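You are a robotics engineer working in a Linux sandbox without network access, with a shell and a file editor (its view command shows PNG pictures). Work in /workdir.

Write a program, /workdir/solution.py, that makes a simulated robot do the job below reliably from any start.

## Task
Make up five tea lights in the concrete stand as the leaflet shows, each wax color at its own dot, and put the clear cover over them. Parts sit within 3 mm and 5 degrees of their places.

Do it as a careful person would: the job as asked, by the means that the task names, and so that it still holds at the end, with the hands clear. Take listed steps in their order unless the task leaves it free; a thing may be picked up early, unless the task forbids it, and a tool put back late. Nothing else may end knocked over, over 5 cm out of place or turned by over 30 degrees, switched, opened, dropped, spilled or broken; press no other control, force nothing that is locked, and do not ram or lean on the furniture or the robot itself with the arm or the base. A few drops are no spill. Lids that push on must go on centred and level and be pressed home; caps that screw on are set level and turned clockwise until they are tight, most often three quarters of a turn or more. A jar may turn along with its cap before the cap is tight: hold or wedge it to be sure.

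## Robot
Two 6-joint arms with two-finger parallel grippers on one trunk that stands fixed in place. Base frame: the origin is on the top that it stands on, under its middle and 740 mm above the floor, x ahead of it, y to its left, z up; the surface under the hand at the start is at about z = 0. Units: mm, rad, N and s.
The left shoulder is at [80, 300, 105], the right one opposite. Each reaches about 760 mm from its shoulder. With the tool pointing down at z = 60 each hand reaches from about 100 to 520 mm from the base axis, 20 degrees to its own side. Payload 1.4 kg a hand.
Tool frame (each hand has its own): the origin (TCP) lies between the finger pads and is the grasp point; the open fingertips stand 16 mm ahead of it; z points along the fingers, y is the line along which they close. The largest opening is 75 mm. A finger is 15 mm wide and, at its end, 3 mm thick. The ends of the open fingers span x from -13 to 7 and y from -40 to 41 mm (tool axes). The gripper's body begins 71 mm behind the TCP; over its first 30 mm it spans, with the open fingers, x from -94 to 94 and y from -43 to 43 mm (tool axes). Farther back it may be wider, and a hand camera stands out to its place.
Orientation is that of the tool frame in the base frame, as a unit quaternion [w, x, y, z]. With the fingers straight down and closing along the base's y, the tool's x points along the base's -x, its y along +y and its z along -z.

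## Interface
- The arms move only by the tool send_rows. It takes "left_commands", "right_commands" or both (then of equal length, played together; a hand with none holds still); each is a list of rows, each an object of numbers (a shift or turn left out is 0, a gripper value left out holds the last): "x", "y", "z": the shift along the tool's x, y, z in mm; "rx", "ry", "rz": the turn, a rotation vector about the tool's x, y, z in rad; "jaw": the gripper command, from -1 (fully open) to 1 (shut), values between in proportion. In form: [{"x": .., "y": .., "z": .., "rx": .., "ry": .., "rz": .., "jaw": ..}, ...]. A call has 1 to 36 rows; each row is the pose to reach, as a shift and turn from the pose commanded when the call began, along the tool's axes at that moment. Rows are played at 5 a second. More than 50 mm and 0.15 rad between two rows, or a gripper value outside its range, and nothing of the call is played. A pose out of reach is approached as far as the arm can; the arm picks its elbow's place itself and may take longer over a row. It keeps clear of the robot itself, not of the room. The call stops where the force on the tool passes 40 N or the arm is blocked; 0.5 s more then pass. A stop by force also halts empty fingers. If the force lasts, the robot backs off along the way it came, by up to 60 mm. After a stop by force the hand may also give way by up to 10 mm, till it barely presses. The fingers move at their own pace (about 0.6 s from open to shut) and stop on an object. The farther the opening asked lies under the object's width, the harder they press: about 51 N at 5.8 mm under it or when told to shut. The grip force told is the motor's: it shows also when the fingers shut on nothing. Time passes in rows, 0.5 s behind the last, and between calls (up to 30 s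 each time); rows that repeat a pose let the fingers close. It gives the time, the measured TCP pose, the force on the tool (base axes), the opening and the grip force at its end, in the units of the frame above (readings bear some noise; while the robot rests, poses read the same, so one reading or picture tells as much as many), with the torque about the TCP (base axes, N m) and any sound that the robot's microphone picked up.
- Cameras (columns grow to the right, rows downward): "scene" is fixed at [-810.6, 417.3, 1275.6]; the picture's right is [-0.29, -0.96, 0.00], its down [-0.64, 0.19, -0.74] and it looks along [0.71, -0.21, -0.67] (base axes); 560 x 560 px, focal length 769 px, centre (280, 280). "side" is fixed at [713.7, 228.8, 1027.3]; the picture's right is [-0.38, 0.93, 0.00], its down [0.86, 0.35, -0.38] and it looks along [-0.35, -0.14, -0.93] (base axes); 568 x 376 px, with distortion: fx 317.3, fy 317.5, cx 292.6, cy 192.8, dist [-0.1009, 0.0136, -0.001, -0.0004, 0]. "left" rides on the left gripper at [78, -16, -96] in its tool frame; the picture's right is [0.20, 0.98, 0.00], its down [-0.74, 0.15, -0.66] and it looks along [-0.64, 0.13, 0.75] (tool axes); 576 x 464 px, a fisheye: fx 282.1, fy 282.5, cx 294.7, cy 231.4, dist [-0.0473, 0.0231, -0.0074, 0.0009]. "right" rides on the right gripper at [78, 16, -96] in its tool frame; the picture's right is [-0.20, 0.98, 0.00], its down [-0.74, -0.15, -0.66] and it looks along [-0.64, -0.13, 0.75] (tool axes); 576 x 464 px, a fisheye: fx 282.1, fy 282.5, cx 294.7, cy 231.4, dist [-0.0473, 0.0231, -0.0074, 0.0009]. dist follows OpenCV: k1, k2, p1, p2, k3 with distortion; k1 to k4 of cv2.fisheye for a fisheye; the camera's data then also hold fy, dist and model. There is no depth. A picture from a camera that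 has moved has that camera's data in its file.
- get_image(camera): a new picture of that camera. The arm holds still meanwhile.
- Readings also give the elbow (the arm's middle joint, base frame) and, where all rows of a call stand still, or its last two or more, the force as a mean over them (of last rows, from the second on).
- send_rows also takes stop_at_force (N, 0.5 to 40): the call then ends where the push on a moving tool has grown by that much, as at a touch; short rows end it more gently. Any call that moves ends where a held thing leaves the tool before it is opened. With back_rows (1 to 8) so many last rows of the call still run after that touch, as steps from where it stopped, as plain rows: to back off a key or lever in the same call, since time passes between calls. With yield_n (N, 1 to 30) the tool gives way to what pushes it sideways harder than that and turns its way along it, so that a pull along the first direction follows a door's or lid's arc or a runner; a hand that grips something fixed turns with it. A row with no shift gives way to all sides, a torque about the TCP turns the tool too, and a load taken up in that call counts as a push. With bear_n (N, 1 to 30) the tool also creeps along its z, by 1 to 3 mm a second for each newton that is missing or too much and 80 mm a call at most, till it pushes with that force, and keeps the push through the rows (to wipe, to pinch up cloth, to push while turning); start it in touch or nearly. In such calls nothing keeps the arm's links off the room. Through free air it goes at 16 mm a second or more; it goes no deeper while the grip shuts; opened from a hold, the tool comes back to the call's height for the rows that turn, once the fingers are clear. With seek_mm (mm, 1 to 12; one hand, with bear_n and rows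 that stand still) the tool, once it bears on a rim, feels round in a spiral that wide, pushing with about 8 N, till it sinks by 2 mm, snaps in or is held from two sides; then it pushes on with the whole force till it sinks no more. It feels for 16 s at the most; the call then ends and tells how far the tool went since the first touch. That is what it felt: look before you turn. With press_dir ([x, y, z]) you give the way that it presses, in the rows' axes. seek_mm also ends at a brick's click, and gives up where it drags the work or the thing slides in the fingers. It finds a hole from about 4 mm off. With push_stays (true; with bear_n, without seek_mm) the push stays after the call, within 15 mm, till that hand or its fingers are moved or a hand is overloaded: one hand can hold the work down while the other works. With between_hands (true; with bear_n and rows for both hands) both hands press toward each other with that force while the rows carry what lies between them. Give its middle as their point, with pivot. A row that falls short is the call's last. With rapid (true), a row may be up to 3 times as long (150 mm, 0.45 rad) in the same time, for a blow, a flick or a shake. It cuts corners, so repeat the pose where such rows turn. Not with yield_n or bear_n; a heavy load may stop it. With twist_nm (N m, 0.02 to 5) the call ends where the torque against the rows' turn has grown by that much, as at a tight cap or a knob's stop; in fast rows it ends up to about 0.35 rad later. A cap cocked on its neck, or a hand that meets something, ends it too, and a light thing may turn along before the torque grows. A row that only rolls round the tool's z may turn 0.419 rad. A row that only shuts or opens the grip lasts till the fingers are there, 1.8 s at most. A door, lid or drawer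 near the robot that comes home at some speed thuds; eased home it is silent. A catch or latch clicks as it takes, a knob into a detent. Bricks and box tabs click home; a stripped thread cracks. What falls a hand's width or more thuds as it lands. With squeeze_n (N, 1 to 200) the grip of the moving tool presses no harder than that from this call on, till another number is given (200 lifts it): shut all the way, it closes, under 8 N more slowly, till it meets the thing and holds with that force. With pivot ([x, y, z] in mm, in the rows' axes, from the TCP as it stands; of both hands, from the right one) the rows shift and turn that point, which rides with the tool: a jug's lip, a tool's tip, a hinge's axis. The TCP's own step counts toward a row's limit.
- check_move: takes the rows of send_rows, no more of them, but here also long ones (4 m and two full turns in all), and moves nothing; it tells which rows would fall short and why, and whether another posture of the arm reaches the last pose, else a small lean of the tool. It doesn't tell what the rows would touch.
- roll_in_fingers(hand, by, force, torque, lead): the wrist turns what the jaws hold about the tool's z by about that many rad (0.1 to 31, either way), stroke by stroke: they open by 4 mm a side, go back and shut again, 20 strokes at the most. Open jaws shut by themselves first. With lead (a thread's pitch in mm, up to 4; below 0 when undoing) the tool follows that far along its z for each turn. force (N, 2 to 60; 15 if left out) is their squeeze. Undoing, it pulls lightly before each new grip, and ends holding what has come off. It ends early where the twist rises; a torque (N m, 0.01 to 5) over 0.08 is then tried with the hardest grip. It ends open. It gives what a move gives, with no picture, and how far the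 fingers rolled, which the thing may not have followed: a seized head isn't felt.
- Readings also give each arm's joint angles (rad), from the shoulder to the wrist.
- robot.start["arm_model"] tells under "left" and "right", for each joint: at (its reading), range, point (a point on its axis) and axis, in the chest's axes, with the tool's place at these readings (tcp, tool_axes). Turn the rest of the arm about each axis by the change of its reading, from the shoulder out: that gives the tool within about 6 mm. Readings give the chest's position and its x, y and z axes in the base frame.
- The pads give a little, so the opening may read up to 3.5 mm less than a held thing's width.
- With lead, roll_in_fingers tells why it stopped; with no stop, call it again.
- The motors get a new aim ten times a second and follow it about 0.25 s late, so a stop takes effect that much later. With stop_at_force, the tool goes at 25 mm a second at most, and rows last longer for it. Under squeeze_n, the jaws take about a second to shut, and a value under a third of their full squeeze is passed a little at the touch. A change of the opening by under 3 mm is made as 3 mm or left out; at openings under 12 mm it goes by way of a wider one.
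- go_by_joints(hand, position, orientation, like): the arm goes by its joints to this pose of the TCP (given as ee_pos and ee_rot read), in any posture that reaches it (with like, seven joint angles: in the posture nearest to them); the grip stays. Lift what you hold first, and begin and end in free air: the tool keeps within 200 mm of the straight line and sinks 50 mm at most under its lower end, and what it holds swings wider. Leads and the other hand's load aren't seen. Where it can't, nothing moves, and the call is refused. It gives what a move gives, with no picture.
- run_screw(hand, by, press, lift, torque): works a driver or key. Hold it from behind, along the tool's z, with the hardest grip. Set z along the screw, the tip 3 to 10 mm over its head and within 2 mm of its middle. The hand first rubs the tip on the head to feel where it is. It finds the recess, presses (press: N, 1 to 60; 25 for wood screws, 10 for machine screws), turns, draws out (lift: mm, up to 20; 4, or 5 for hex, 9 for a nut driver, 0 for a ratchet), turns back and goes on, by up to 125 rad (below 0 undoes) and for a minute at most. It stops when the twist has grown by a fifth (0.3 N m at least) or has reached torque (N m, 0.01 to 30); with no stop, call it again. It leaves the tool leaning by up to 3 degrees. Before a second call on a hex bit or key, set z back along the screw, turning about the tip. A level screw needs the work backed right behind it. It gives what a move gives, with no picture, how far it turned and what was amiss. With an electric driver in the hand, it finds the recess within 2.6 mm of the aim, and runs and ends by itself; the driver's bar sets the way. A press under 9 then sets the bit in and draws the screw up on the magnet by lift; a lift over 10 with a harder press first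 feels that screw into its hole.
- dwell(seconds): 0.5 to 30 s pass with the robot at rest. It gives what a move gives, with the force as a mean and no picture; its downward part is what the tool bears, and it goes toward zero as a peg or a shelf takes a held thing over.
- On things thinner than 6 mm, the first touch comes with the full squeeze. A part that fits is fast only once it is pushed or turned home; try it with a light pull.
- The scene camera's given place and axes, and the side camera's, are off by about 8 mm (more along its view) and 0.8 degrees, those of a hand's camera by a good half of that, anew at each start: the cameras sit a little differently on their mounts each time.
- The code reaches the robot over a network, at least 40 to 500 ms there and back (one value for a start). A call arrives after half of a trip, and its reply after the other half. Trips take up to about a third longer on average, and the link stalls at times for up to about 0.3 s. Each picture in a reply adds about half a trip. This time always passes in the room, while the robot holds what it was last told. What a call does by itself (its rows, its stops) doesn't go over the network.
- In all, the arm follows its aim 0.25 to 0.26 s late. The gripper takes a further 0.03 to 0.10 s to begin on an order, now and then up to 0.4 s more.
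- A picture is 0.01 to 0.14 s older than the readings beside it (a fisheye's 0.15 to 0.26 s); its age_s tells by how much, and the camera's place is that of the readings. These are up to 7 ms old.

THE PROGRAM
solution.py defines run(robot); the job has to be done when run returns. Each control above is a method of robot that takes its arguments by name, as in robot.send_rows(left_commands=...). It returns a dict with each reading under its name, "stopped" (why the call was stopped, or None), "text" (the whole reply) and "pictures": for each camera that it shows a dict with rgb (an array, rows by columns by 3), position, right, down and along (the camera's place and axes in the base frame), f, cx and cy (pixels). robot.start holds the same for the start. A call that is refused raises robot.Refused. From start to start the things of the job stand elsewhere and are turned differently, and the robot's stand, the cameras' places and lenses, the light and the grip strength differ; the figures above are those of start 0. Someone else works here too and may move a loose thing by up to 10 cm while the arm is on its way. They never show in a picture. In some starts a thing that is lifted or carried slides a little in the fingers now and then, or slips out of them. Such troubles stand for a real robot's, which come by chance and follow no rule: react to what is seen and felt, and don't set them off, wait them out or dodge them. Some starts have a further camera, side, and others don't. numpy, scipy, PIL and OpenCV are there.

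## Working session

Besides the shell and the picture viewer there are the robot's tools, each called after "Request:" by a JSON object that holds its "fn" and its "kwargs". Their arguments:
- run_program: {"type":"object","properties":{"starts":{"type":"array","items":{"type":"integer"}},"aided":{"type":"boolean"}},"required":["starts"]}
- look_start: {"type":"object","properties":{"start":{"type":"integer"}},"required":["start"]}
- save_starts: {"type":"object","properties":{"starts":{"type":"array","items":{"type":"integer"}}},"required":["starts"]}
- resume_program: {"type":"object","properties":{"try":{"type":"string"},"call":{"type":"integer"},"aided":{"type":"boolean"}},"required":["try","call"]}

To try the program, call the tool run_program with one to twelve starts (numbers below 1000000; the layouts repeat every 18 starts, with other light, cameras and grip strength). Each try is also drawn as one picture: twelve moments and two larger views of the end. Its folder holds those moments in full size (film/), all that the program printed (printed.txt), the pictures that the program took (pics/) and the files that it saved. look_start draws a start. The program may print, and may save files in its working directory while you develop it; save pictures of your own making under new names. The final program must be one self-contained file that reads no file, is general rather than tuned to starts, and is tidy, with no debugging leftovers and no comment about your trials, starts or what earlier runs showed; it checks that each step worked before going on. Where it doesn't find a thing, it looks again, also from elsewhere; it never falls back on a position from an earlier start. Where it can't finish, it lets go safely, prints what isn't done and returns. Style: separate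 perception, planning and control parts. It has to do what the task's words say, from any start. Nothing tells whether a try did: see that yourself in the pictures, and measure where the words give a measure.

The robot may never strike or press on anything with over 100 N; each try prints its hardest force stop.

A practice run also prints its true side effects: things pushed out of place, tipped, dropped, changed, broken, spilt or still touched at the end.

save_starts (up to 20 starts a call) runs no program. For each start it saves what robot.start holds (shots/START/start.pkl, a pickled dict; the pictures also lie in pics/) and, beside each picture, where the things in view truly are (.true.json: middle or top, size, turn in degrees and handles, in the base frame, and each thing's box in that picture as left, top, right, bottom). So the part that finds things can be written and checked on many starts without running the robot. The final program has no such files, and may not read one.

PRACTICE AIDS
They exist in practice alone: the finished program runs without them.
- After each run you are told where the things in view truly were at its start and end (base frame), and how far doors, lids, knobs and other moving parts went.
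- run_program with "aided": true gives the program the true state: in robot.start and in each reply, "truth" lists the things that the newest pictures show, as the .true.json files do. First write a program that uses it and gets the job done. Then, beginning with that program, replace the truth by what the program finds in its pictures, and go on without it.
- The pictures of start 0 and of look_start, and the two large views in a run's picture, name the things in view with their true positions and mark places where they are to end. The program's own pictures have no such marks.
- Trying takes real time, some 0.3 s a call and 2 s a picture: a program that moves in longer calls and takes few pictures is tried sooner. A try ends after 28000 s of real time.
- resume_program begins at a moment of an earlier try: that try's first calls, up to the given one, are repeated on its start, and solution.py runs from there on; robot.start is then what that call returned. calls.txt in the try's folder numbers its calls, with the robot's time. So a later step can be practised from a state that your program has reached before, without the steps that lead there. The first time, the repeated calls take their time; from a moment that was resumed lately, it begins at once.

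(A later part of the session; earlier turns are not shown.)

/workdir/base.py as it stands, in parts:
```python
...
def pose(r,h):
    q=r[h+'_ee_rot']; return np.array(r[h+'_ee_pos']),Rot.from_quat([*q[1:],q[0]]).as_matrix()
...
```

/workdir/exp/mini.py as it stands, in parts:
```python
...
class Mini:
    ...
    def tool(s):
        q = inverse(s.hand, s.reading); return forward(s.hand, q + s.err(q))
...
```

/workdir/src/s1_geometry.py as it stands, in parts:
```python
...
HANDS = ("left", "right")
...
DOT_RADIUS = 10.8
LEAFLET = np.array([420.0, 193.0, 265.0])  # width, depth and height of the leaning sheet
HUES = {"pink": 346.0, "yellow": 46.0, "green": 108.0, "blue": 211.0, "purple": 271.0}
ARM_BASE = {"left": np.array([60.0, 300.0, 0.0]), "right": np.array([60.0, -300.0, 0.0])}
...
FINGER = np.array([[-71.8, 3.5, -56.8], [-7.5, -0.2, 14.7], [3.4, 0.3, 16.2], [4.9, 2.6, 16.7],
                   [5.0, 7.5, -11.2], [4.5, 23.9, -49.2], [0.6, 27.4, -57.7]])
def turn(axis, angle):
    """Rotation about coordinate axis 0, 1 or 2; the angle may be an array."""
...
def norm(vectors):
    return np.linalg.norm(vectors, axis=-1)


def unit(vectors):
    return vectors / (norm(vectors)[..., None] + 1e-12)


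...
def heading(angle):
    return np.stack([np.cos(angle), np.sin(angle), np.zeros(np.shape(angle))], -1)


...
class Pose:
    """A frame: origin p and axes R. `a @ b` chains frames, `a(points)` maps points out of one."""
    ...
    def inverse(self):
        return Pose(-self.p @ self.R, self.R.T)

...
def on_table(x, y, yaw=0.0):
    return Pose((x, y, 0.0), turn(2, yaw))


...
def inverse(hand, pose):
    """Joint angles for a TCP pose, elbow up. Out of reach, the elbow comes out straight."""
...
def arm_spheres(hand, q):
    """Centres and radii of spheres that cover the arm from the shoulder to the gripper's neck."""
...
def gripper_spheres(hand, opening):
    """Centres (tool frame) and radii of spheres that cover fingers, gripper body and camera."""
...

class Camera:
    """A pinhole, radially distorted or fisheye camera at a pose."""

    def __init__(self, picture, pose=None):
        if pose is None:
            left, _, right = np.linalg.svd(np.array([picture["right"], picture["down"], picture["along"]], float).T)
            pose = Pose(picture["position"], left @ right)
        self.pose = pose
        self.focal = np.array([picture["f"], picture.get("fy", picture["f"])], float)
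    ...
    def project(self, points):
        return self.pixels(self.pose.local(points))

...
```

View /workdir/tmp/c.png

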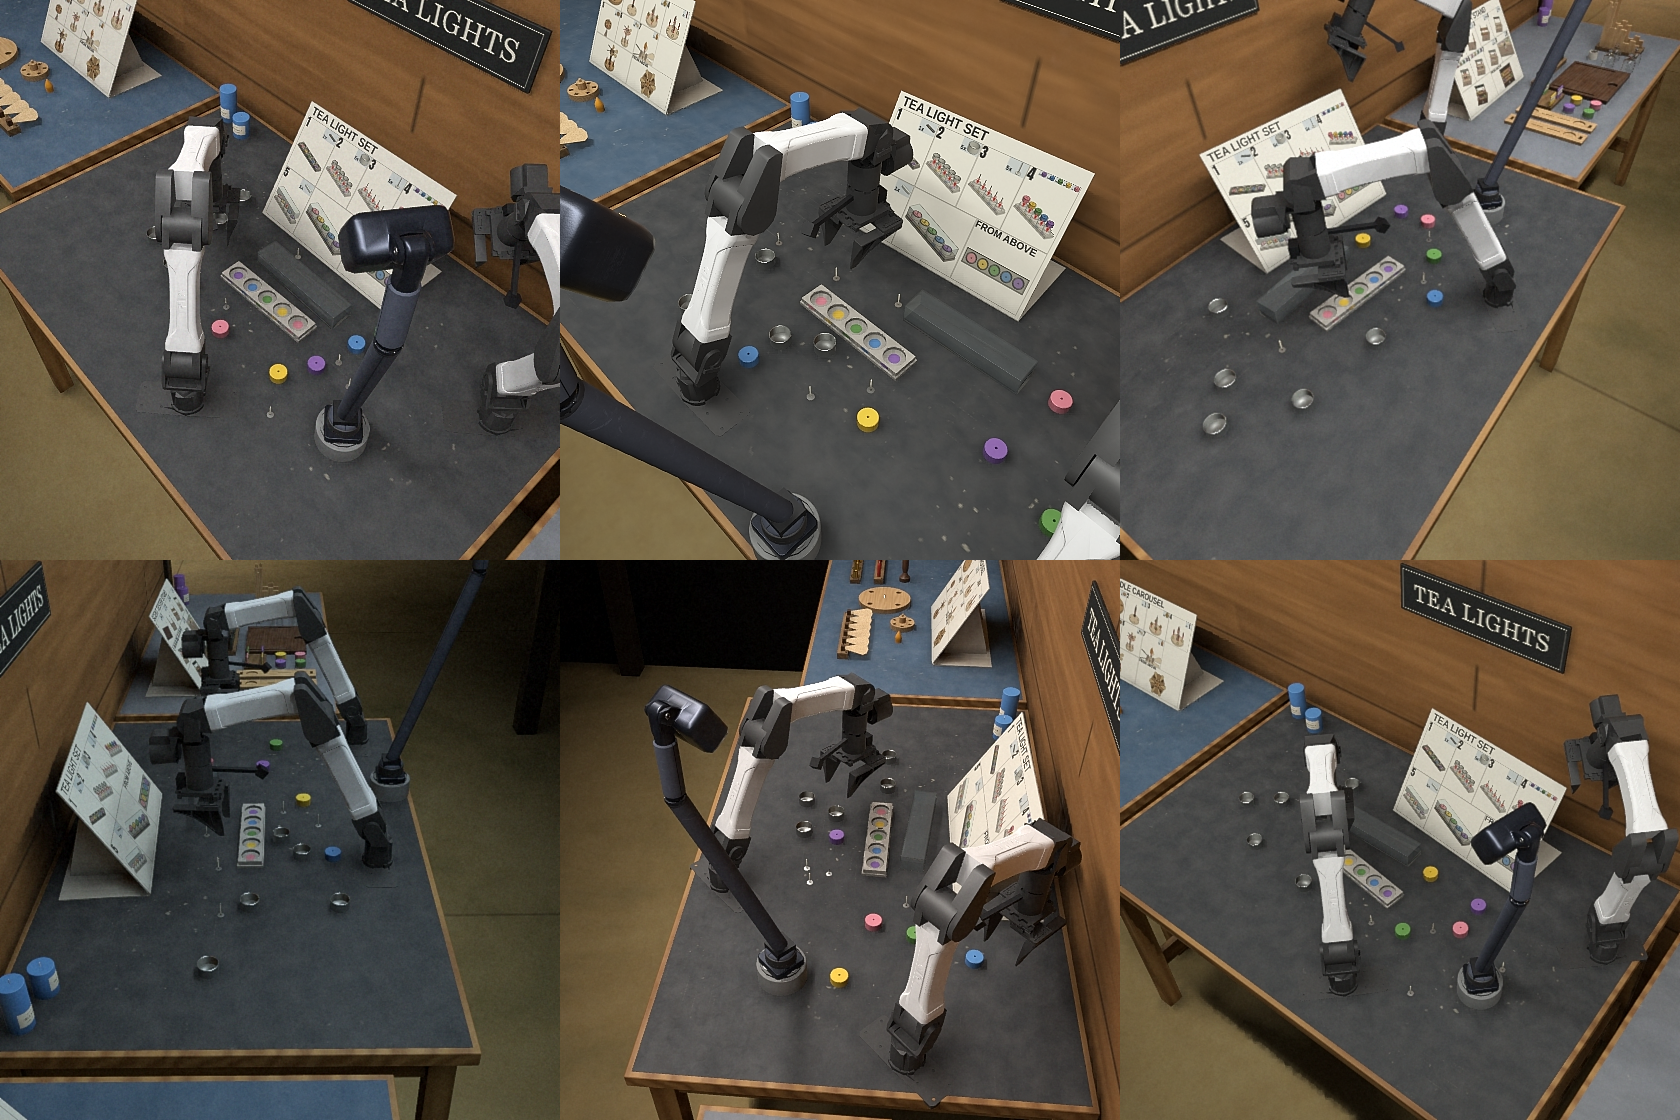

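```bash
cd /workdir && cat > src/s2_pictures.py <<'E'
from s1_geometry import *  # dev
# ======================================================================================
# Perception, part 1: pictures and edges
# ======================================================================================

FISHEYE_RADIUS = 301.0


def polyline(corners, step, closed=False):
    """Points about `step` apart along a line through the corners."""
    corners = np.asarray(corners, float)
    ends = np.roll(corners, -1, 0) if closed else corners[1:]
    return np.vstack([np.linspace(a, b, int(norm(b - a) / step) + 2)[:-1] for a, b in zip(corners, ends)])


def grid(*axes):
    return np.stack(np.meshgrid(*axes, indexing="ij"), -1)


class View:
    """A picture, its camera and a mask of the pixels that aren't known to be hidden."""

    def __init__(self, picture, camera):
        self.rgb = picture["rgb"].astype(np.float32)
        self.camera = camera
        self.clear = np.zeros(self.rgb.shape[:2], np.uint8)
        self.clear[2:-2, 2:-2] = 1
        if camera.fisheye:
            rows, columns = np.indices(self.clear.shape)
            self.clear[np.hypot(columns - camera.centre[0], rows - camera.centre[1]) > FISHEYE_RADIUS] = 0

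    def hide_polygon(self, points, margin):
        corners = np.clip(self.camera.project(points), -3000, 3000).round().astype(np.int32)
        cv2.fillPoly(self.clear, [corners], 0)
        cv2.polylines(self.clear, [corners], True, 0, 2 * margin)

    def hide_spheres(self, centres, radii):
        local = self.camera.pose.local(centres)
        for place, pixel, radius in zip(local, self.camera.pixels(local), radii):
            if place[2] > 20.0 and norm(place) > 1.5 * radius:
                size = 1.1 * self.camera.focal[0] * radius / (norm(place) if self.camera.fisheye else place[2])
                cv2.circle(self.clear, (int(pixel[0]), int(pixel[1])), int(size), 0, -1)

    def hide_gripper(self, tool, opening, margin=3):
        """Masks the fingers and body of the hand that carries the camera."""
        for side in (-1, 1):
            finger = (FINGER + [0.0, opening / 2, 0.0]) * [1, side, 1]
            foot = [[0.0, side * (opening / 2 + 27.0), -75.0], [0.0, side * (opening / 2 - 2.0), -75.0]]
            self.hide_polygon(tool(polyline(np.vstack([finger, foot]), 15.0, True)), margin)
        body = [[-90, -52, -54], [-90, 52, -54], [8, 70, -58], [20, 90, -110], [30, 0, -190], [20, -90, -110], [8, -70, -58]]
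        self.hide_polygon(tool(polyline(body, 15.0, True)), margin)

    def colours(self, pixels, image=None):
        pixels = np.asarray(pixels, np.float32)
        image = self.rgb if image is None else image
        flat = pixels.reshape(-1, 2)
        width = 1024
        padded = np.zeros((-(-len(flat) // width) * width, 2), np.float32)
        padded[:len(flat)] = flat
        padded = padded.reshape(-1, width, 2)
        found = cv2.remap(image, padded, None, cv2.INTER_LINEAR).reshape((-1,) + image.shape[2:])
        return found[:len(flat)].reshape(pixels.shape[:-1] + image.shape[2:])

    def shows(self, points):
        """Which points lie ahead of the camera and in clear parts of the picture."""
        local = self.camera.pose.local(points)
        return (self.colours(self.camera.pixels(local), self.clear) > 0) & (local[..., 2] > 1.0)

    def table_colour(self):
        points = grid(np.arange(50.0, 750.0, 14.0), np.arange(-300.0, 600.0, 14.0), [0.0]).reshape(-1, 3)
        colours = self.colours(self.camera.project(points[self.shows(points)]))
        grey = colours[np.ptp(colours, axis=1) < 0.25 * colours.max(1)]
        return np.median(grey, 0) if len(grey) > 20 else np.full(3, 70.0)


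def find_leaflet(views):
    """Pose of the leaning leaflet, an obstacle: where its face best covers the paper in the views."""
    width, depth, height = LEAFLET
    across, up = grid(np.linspace(-0.65, 0.65, 22), np.linspace(-0.16, 1.16, 17)).reshape(-1, 2).T
    sheet = np.stack([across * width, (up - 0.5) * depth, up * height], -1)
    inside = (np.abs(across) < 0.5) & (np.abs(up - 0.5) < 0.5)
    weights = np.where(inside, 1.0, -0.6)
    maps = []
    for view in views:
        relative = view.rgb / view.table_colour()
        paper = (relative.min(2) > 1.45) & (np.ptp(relative, axis=2) < 0.3 * relative.max(2))
        paper = cv2.morphologyEx(paper.astype(np.uint8), cv2.MORPH_CLOSE, np.ones((7, 7), np.uint8))
        maps.append(cv2.GaussianBlur((paper - 0.45).astype(np.float32) * view.clear, (0, 0), 2.0))

    def scores(places, every=1):
        points = sheet[::every] @ turn(2, places[:, 2]).transpose(0, 2, 1) + places[:, None] * [1, 1, 0]
        normals = turn(2, places[:, 2]) @ [0.0, -height, depth]
        total = np.zeros(len(places))
        for view, paper in zip(views, maps):
            faces = ((view.camera.pose.p - points[:, len(points[0]) // 2]) * normals).sum(1)
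            local = view.camera.pose.local(points)
            seen = view.colours(view.camera.pixels(local), paper) * (local[..., 2] > 1.0)
            total += seen @ weights[::every] * np.clip(unit(view.camera.pose.p - points.mean(1))[:, 0] * 0 + faces / 3e4, 0.0, 1.0)
        return total

    places = grid(np.arange(150.0, 900.0, 40.0), np.arange(-700.0, 750.0, 40.0), np.radians(np.arange(0, 360, 15))).reshape(-1, 3)
    toward_robot = ((heading(places[:, 2] - np.pi / 2)[:, :2]) * unit(np.array([250.0, 100.0]) - places[:, :2])).sum(1)
    places = places[toward_robot > 0.3]
    coarse = np.concatenate([scores(chunk, 3) for chunk in np.array_split(places, 12)])
    best = places[np.argsort(coarse)[-6:]]
    for step in (16.0, 8.0, 8.0, 4.0, 2.0):
        nearby = best[:, None] + grid(*[[-1, 0, 1]] * 3).reshape(-1, 3) * [step, step, step / 200.0]
        found = scores(nearby.reshape(-1, 3)).reshape(len(best), -1)
        best = nearby[np.arange(len(best)), found.argmax(1)]
    return on_table(*best[found.max(1).argmax()]), found.max()
E
cat > tmp/l3.py <<'E'
import sys; sys.path.insert(0,'src')
from s2_pictures import *
import pickle,time
def reading(r,h):
    q=r[h+'_ee_rot']; return Pose(r[h+'_ee_pos'],Rotation.from_quat([*q[1:],q[0]]).as_matrix())
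def views(d,names):
    V=[]
    for n in names:
        p=d['pictures'][n]; v=View(p,Camera(p))
        for h in HANDS:
            T=reading(d,h); c,r=arm_spheres(h,inverse(h,T))
            if h==n: v.hide_gripper(T,75,12)
            else:
                v.hide_spheres(c,r+8); c,r=gripper_spheres(h,75); v.hide_spheres(T(c),r+8)
        V.append(v)
    return V
if __name__=='__main__':
  for s in range(18):
    out=[]
    for k,names in ((s,('scene','left','right','side')),(s,('scene','left','right')),(s+18,('scene','left','right','side')),(s+18,('scene','left','right'))):
        d=pickle.load(open(f'shots/{k}/start.pkl','rb')); t=time.time(); L,sc=find_leaflet(views(d,names)); out.append(f'({L.p[0]:.0f},{L.p[1]:.0f},{np.degrees(L.yaw):.0f}) {sc:.0f}')
    print(s,*out,round(time.time()-t,1),sep='  ')
  for s,px in ((31,[(391,225),(391,213),(403,185),(482,5)]),(27,[(222,405),(222,383),(115,240),(105,160),(135,165)])):
    c=Camera(pickle.load(open(f'shots/{s}/start.pkl','rb'))['pictures']['scene'])
    for u in px:
        d=c.pose.R@np.r_[(np.array(u)-c.centre)/c.focal,1]; print(s,u,(c.pose.p-d*c.pose.p[1]/d[1]).round())
E
python tmp/l3.py
```

```text
0  (344,-374,-177) 105  (266,-498,113) 58  (360,-376,-177) 106  (388,-376,-176) 62  0.4
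1  (388,-366,-174) 156  (388,-366,-174) 88  (382,-362,-173) 167  (382,-360,-172) 104  0.4
2  (542,-74,-138) 224  (522,-104,-141) 147  (532,-72,-138) 214  (534,-90,-141) 130  0.4
3  (656,214,-93) 221  (670,196,-93) 126  (672,200,-93) 244  (674,198,-93) 144  0.4
4  (594,-48,-129) 257  (628,-46,-127) 163  (602,-42,-130) 240  (626,-38,-129) 150  0.4
5  (564,-14,-139) 250  (576,-10,-140) 164  (532,-38,-139) 252  (570,-14,-140) 156  0.4
6  (380,-356,-178) 120  (468,-442,-112) 75  (372,-372,178) 136  (370,-372,178) 101  0.4
7  (582,-66,-135) 277  (582,-68,-135) 162  (584,-56,-134) 268  (590,-50,-134) 169  0.4
8  (338,-384,179) 154  (354,-386,178) 96  (304,-382,178) 142  (304,-382,178) 84  0.4
9  (634,-26,-133) 279  (640,-22,-133) 166  (590,-34,-136) 200  (622,-22,-135) 104  0.5
10  (542,-56,-126) 246  (560,-46,-129) 157  (538,-68,-130) 210  (546,-62,-129) 110  0.5
11  (428,-356,179) 162  (428,-356,179) 107  (434,-348,179) 158  (422,-346,179) 95  0.4
12  (556,-30,-136) 225  (576,-14,-137) 136  (570,-2,-136) 237  (598,22,-136) 157  0.4
13  (678,210,-87) 228  (652,206,-85) 133  (632,210,-85) 214  (658,174,-87) 134  0.4
14  (672,4,-136) 247  (670,0,-137) 145  (662,0,-136) 264  (658,-4,-137) 155  0.4
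15  (522,-102,-140) 282  (536,-98,-141) 170  (512,-100,-141) 259  (514,-100,-141) 157  0.4
16  (662,42,-94) 261  (660,44,-96) 145  (666,42,-100) 200  (662,40,-99) 98  0.5
17  (474,-86,-141) 276  (496,-70,-141) 172  (472,-84,-148) 303  (500,-70,-141) 190  0.5
31 (391, 225) [-25.   0.  34.]
31 (391, 213) [-23.   0.  69.]
31 (403, 185) [-46.   0. 148.]
31 (482, 5) [-179.    0.  581.]
27 (222, 405) [10.  0.  3.]
27 (222, 383) [14.  0. 68.]
27 (115, 240) [-153.    0.  518.]
27 (105, 160) [-146.    0.  653.]
27 (135, 165) [-103.    0.  626.]
```

```bash
cd /workdir && cat > tmp/l4.py <<'E'
from l3 import *
rows=[]
for s in map(int,sys.argv[1:]):
    d=pickle.load(open(f'shots/{s}/start.pkl','rb')); V=views(d,('scene','left','right','side')); L,sc=find_leaflet(V[:3]); row=[]
    if s==9: L=on_table(596,-31,np.radians(-134))
    if s==2: L=on_table(539,-67,np.radians(-139))
    w,dp,h=LEAFLET
    for v in V:
        rel=v.rgb/v.table_colour(); paper=(rel.min(2)>1.45)&(np.ptp(rel,axis=2)<.3*rel.max(2))
        im=v.rgb.copy(); im[paper]=im[paper]*[.6,1,.6]; im[v.clear==0]=im[v.clear==0]*.6+[50,0,50]; im=im.astype(np.uint8)
        P=L(polyline([[-w/2,-dp/2,0],[w/2,-dp/2,0],[w/2,dp/2,h],[-w/2,dp/2,h]],10,True)); cv2.polylines(im,[v.camera.project(P).round().astype(np.int32)],True,(255,0,0),2)
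        row.append(cv2.resize(im,(int(im.shape[1]*330/im.shape[0]),330),interpolation=cv2.INTER_AREA))
    rows.append(np.hstack(row))
w=max(r.shape[1] for r in rows); cv2.imwrite('tmp/c.png',np.vstack([np.pad(r,((0,0),(0,w-r.shape[1]),(0,0))) for r in rows])[...,::-1])
E
python tmp/l4.py 0 9 2
```

```text
(no output)
```

View /workdir/tmp/c.png

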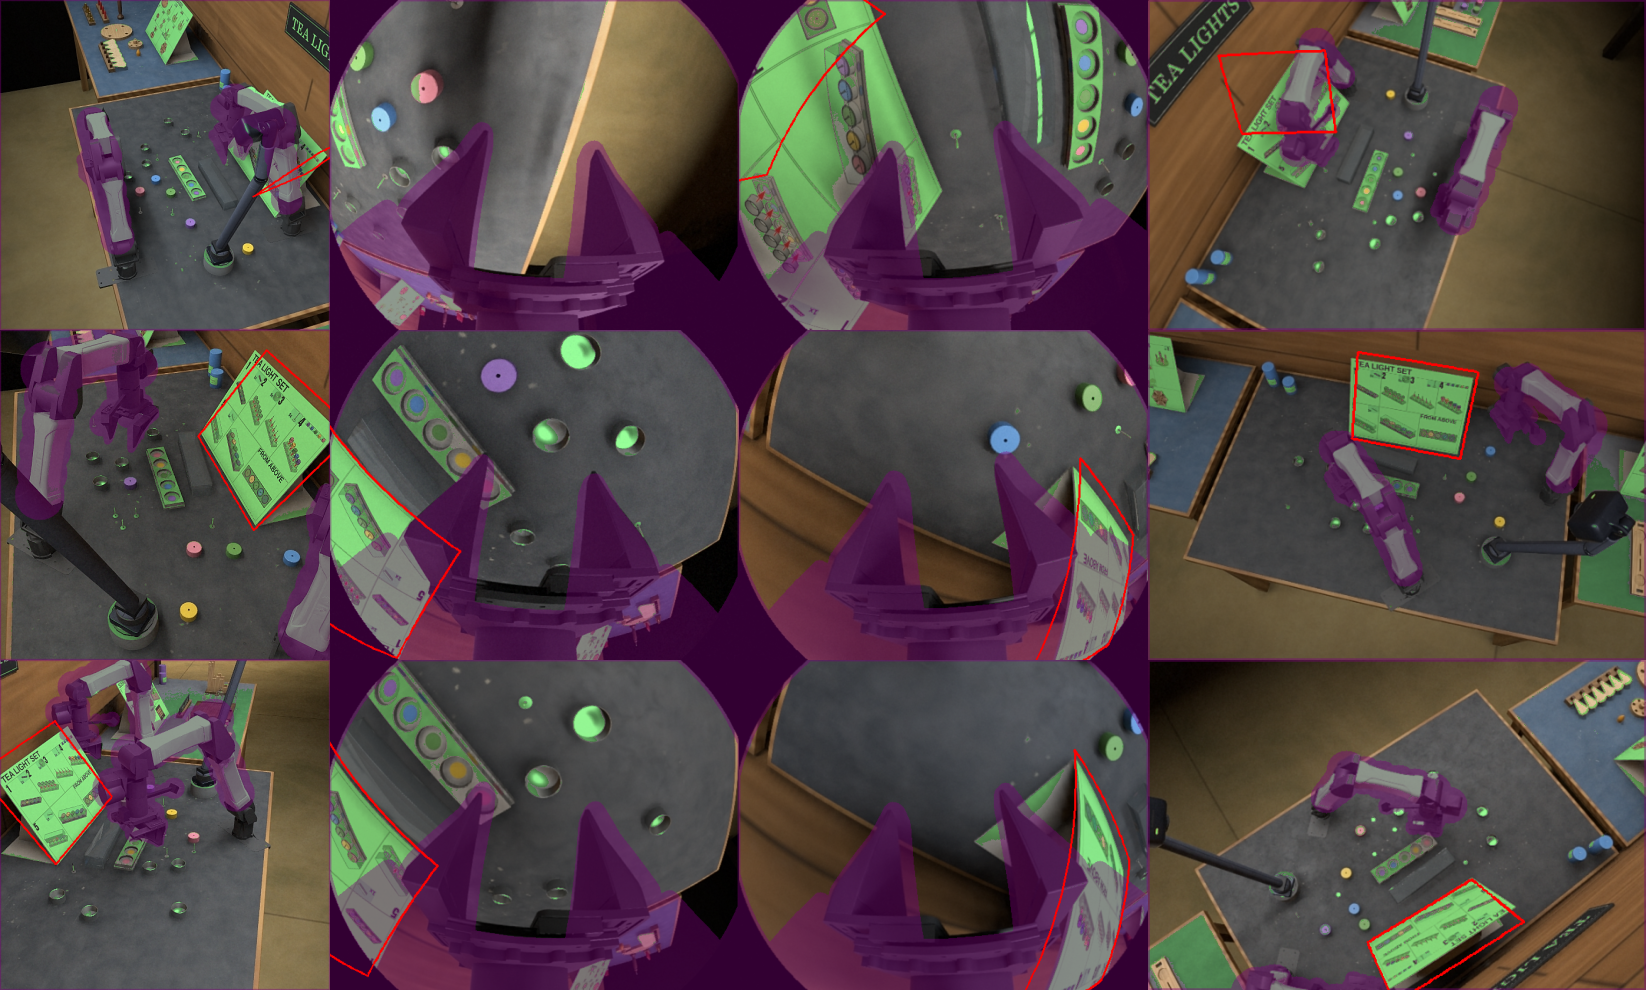

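```bash
cd /workdir && cat > tmp/l5.py <<'E'
from l3 import *
data=[]
for s,L in ((2,on_table(539,-67,np.radians(-139))),(9,on_table(596,-31,np.radians(-134)))):
  for k in (s,s+18):
    d=pickle.load(open(f'shots/{k}/start.pkl','rb'))
    for v in views(d,('scene','side','right')):
        rel=v.rgb/v.table_colour(); paper=((rel.min(2)>1.45)&(np.ptp(rel,axis=2)<.3*rel.max(2))).astype(np.uint8); paper=cv2.morphologyEx(paper,cv2.MORPH_CLOSE,np.ones((7,7),np.uint8))
        data.append((L,v,cv2.GaussianBlur((paper-.5).astype(np.float32)*v.clear,(0,0),2)))
best=[]
for y in range(30,110,5):
  for z in range(230,290,5):
    sc=0
    for L,v,p in data:
        x=np.linspace(-190,190,30)[:,None]*[1,0,0]; d=unit(np.array([0,y+96.5,z])); top=np.array([0,y,z])
        sc+=(v.colours(v.camera.project(L(x+top-8*d)),p)-v.colours(v.camera.project(L(x+top+8*d)),p)).mean()
    best.append((round(sc,2),y,z))
print(sorted(best)[::-1][:10])
E
python tmp/l5.py
```

```text
[(np.float32(4.51), 55, 265), (np.float32(4.41), 55, 270), (np.float32(4.27), 50, 270), (np.float32(4.24), 50, 275), (np.float32(4.14), 60, 260), (np.float32(4.13), 55, 260), (np.float32(4.04), 60, 265), (np.float32(3.83), 55, 275), (np.float32(3.82), 60, 255), (np.float32(3.81), 50, 280)]
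```

```bash
cd /workdir && python - <<'E'
s=open('src/s1_geometry.py').read()
s=s.replace('LEAFLET = np.array([420.0, 193.0, 265.0])  # width, depth and height of the leaning sheet',
'LEAFLET_WIDTH = 420.0\nLEAFLET = np.array([[0.0, -96.5, 0.0], [0.0, 55.0, 265.0], [0.0, 96.5, 0.0]])  # side view: foot, top, rear\nPOLE = np.array([[0.0, 0.0, 60.0], [-150.0, 0.0, 520.0], [-110.0, 0.0, 640.0]])  # the mast between the arms')
open('src/s1_geometry.py','w').write(s)
s=open('src/s2_pictures.py').read()
s=s[:s.index('def find_leaflet')]+'''def find_leaflet(views, robot_points, guess=None):
    """Pose of the leaning leaflet, an obstacle: where its face best covers the paper in the views."""
    foot, top, _ = LEAFLET
    across, up = grid(np.linspace(-0.6, 0.6, 24), np.linspace(-0.13, 1.13, 19)).reshape(-1, 2).T
    sheet = foot + up[:, None] * (top - foot) + across[:, None] * [LEAFLET_WIDTH, 0.0, 0.0]
    weights = np.where((np.abs(across) < 0.5) & (np.abs(up - 0.5) < 0.5), 1.0, -0.5)
    facing = unit(np.cross([1.0, 0.0, 0.0], top - foot))
    papers = []
    for view in views:
        relative = view.rgb / view.table_colour()
        paper = (relative.min(2) > 1.45) & (np.ptp(relative, axis=2) < 0.3 * relative.max(2))
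        paper = cv2.morphologyEx(paper.astype(np.uint8), cv2.MORPH_CLOSE, np.ones((7, 7), np.uint8))
        papers.append(cv2.GaussianBlur((paper - 0.55).astype(np.float32) * view.clear, (0, 0), 2.0))

    def scores(places, every=1):
        axes, origins = turn(2, places[:, 2]), places[:, None] * [1, 1, 0]
        points = sheet[::every] @ axes.transpose(0, 2, 1) + origins
        total = -50.0 * (leaflet_distance((robot_points - origins) @ axes).min(1) < 0.0)
        for view, paper in zip(views, papers):
            local = view.camera.pose.local(points)
            slant = (unit(view.camera.pose.p - points) * (axes @ facing)[:, None]).sum(-1)
            seen = view.colours(view.camera.pixels(local), paper) * (local[..., 2] > 1.0)
            total += (seen * np.sqrt(np.clip(slant, 0.0, 1.0))) @ weights[::every] * every
        return total

    if guess is None:
        places = grid(np.arange(150.0, 900.0, 30.0), np.arange(-690.0, 700.0, 30.0), np.arange(0.0, 6.2, 0.2)).reshape(-1, 3)
        faces_work = (heading(places[:, 2] - np.pi / 2)[:, :2] * unit([300.0, 100.0] - places[:, :2])).sum(1) > 0.4
        places = places[faces_work]
        best = places[np.argsort(np.concatenate([scores(some, 5) for some in np.array_split(places, 20)]))[-12:]]
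    else:
        best = np.array([[guess.p[0], guess.p[1], guess.yaw]])
    for step in (16.0, 16.0, 8.0, 8.0, 4.0, 4.0, 2.0):
        nearby = best[:, None] + grid(*[[-1, 0, 1]] * 3).reshape(-1, 3) * [step, step, step / 200.0]
        found = scores(nearby.reshape(-1, 3)).reshape(len(best), -1)
        best = nearby[np.arange(len(best)), found.argmax(1)]
    return on_table(*best[found.max(1).argmax()]), found.max()
'''
open('src/s2_pictures.py','w').write(s)
s=open('src/s1_geometry.py').read()
s=s.replace('''class Camera:''','''def leaflet_distance(local):
    """Distance of points, given in the leaflet's frame, from the wedge that it fills."""
    foot, top, rear = LEAFLET
    front, back = (unit(np.cross([1.0, 0.0, 0.0], b - a)) for a, b in ((foot, top), (top, rear)))
    section = np.max([(local - foot) @ front, (local - rear) @ back, local[..., 2] - top[2], foot[1] - local[..., 1]], 0)
    return box_distance(np.stack([np.abs(local[..., 0]) - LEAFLET_WIDTH / 2, section], -1))


def box_distance(excess):
    """Signed distance from a box, given by how far a point lies beyond each pair of its faces."""
    return norm(np.maximum(excess, 0.0)) + np.minimum(excess.max(-1), 0.0)


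class Camera:''')
open('src/s1_geometry.py','w').write(s)
s=open('tmp/l3.py').read()
s=s.replace("find_leaflet(views(d,names))","find_leaflet(views(d,names),robot_points(d))").replace("if __name__","""def robot_points(d):
    return np.vstack([np.vstack([arm_spheres(h,inverse(h,reading(d,h)))[0],reading(d,h).p,ARM_BASE[h]+[0,0,40]]) for h in HANDS])
if __name__""")
s=s[:s.index("  for s,px in")]
open('tmp/l3.py','w').write(s)
E
python tmp/l3.py
```

```text
0  (338,-374,-177) 101  (368,-384,-176) 44  (348,-376,-178) 95  (362,-376,-177) 45  1.0
1  (368,-360,-176) 144  (388,-362,-177) 68  (364,-356,-175) 169  (378,-368,-173) 91  0.9
2  (548,-68,-139) 219  (534,-88,-138) 128  (536,-64,-138) 219  (528,-92,-142) 125  0.9
3  (670,214,-92) 222  (670,206,-93) 103  (666,208,-92) 275  (664,220,-93) 168  0.9
4  (606,-58,-131) 269  (636,-54,-131) 170  (596,-44,-133) 251  (626,-44,-131) 147  0.9
5  (530,-22,-135) 193  (514,6,-143) 97  (522,-24,-134) 217  (524,-46,-142) 93  0.9
6  (368,-358,179) 120  (368,-358,179) 69  (372,-370,-180) 126  (372,-372,-178) 92  0.8
7  (594,-80,-138) 285  (588,-78,-139) 151  (594,-66,-138) 270  (586,-62,-137) 174  0.9
8  (330,-386,179) 148  (352,-386,178) 82  (310,-382,180) 137  (308,-382,180) 80  0.9
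9  (616,-30,-135) 304  (630,-30,-134) 161  (596,-46,-134) 194  (604,-40,-135) 82  0.8
10  (536,-70,-129) 265  (542,-64,-129) 154  (532,-80,-129) 219  (536,-72,-130) 94  0.8
11  (426,-356,179) 158  (404,-354,179) 103  (428,-356,-179) 160  (428,-356,-178) 89  0.8
12  (562,-40,-136) 221  (572,-30,-138) 113  (572,-2,-136) 254  (578,2,-136) 146  1.0
13  (672,214,-90) 251  (668,216,-89) 146  (652,216,-86) 208  (652,206,-86) 114  0.8
14  (670,4,-137) 258  (672,2,-137) 152  (666,2,-136) 280  (664,-4,-135) 149  0.8
15  (522,-106,-141) 265  (508,-118,-141) 142  (508,-110,-142) 231  (494,-130,-140) 129  0.8
16  (678,44,-94) 286  (666,54,-93) 155  (682,44,-95) 206  (670,40,-93) 81  0.8
17  (470,-94,-141) 273  (470,-94,-141) 153  (476,-84,-142) 298  (470,-94,-141) 162  0.8
```

```bash
cd /workdir
cat > tmp/c1.py <<'E'
import sys; sys.path.insert(0,'src')
from s2_pictures import *
import pickle
ims=[]
for run,C in (('004_start2',on_table(461,120,np.radians(-133))),('004_start9',on_table(512,129,np.radians(-142)))):
    L=pickle.load(open(f'runs/{run}/log.pkl','rb')); sc=[]
    for e in L:
        p=e['im']['pictures']['left']; uv=Camera(p).project(C([[-126,0,20],[126,0,20],[0,0,20]])); sc.append(-max(uv[:,1].max()-240,0)-max(20-uv.min(),0)-max(uv[:,0].max()-550,0)-.1*norm(Camera(p).pose.p-C.p))
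    for k in np.argsort(sc)[::-1][[0,2,5]]:
        im=L[k]['im']['pictures']['left']['rgb'][:330].astype(float); ims.append(np.clip((im-20)*2.2,0,255).astype(np.uint8))
cv2.imwrite('tmp/c.png',np.vstack([np.hstack(ims[:3]),np.hstack(ims[3:])])[...,::-1])
E
python tmp/c1.py
```

```text
(no output)
```

View /workdir/tmp/c.png

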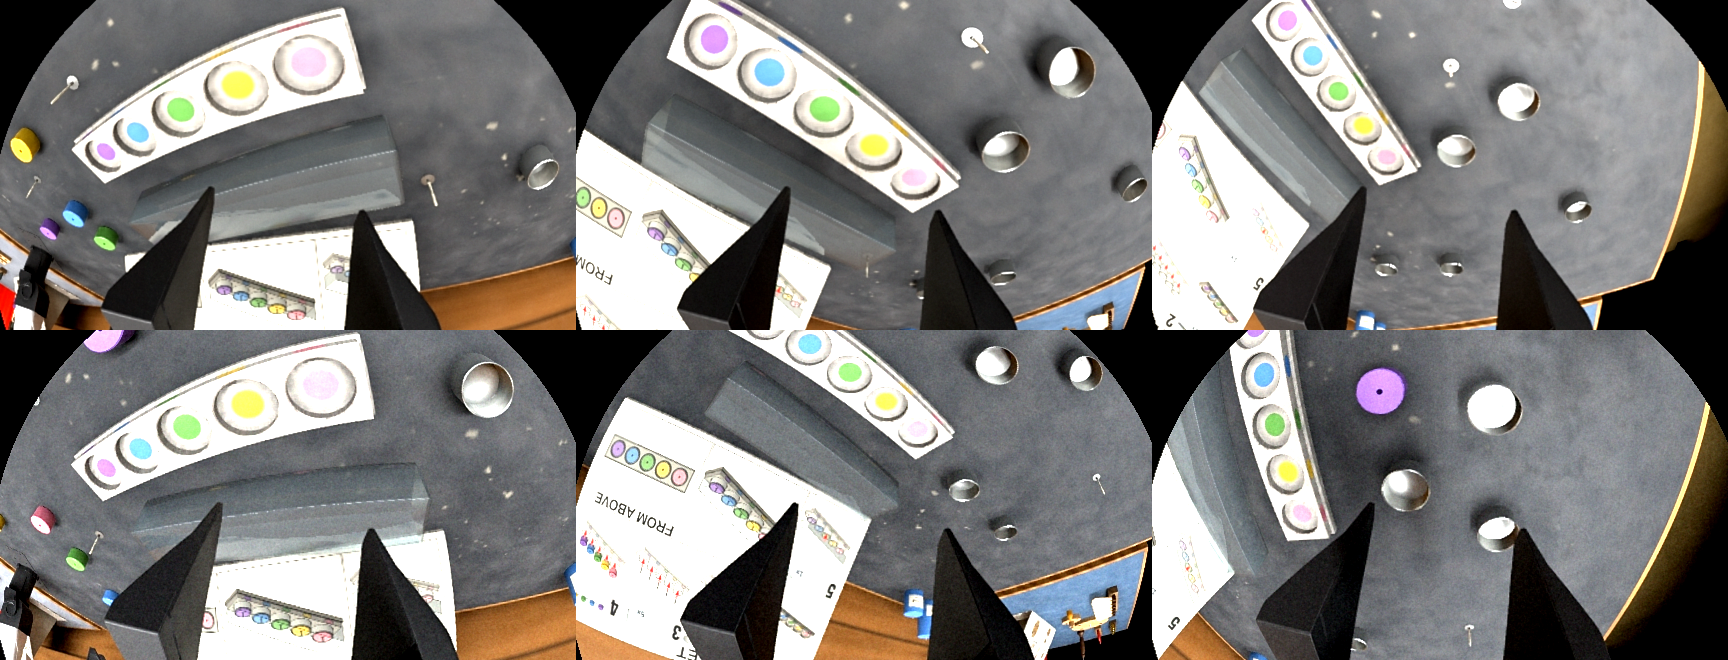

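```bash
cd /workdir && df -h . | tail -1; du -sh runs/*; ls runs/008_start9/pics | head -12; ls runs/008_start9/pics | wc -l; head -5 runs/008_start9/calls.txt | cut -c1-200; cat runs/008_start9/pics/$(ls runs/008_start9/pics | grep json | grep -v true | sed -n 6p)
```

```text
/dev/vda        252G  2.0G   80G   3% /
4.8M	runs/002_start2
5.7M	runs/003_start2
54M	runs/004_start2
58M	runs/004_start9
31M	runs/005_start2
86M	runs/006_start2
18M	runs/007_start2
19M	runs/007_start9
137M	runs/008_start9
000_left.json
000_left.png
000_right.json
000_right.png
000_scene.json
000_scene.png
000_side.json
000_side.png
015_left.json
015_left.png
018_left.json
018_left.png
232
1 0.9 s go_by_joints
2 2.1 s send_rows
3 3.9 s send_rows
4 5.1 s send_rows
5 6.2 s send_rows
{"position": [228.2, 289.9, 120.3], "right": [-0.3486, 0.9371, -0.0171], "down": [0.7071, 0.275, 0.6515], "along": [0.6152, 0.2149, -0.7585], "f": 282.1, "cx": 294.7, "cy": 231.4, "fy": 282.5, "dist": [-0.0473, 0.0231, -0.0074, 0.0009], "model": "fisheye", "age_s": 0.215}
```

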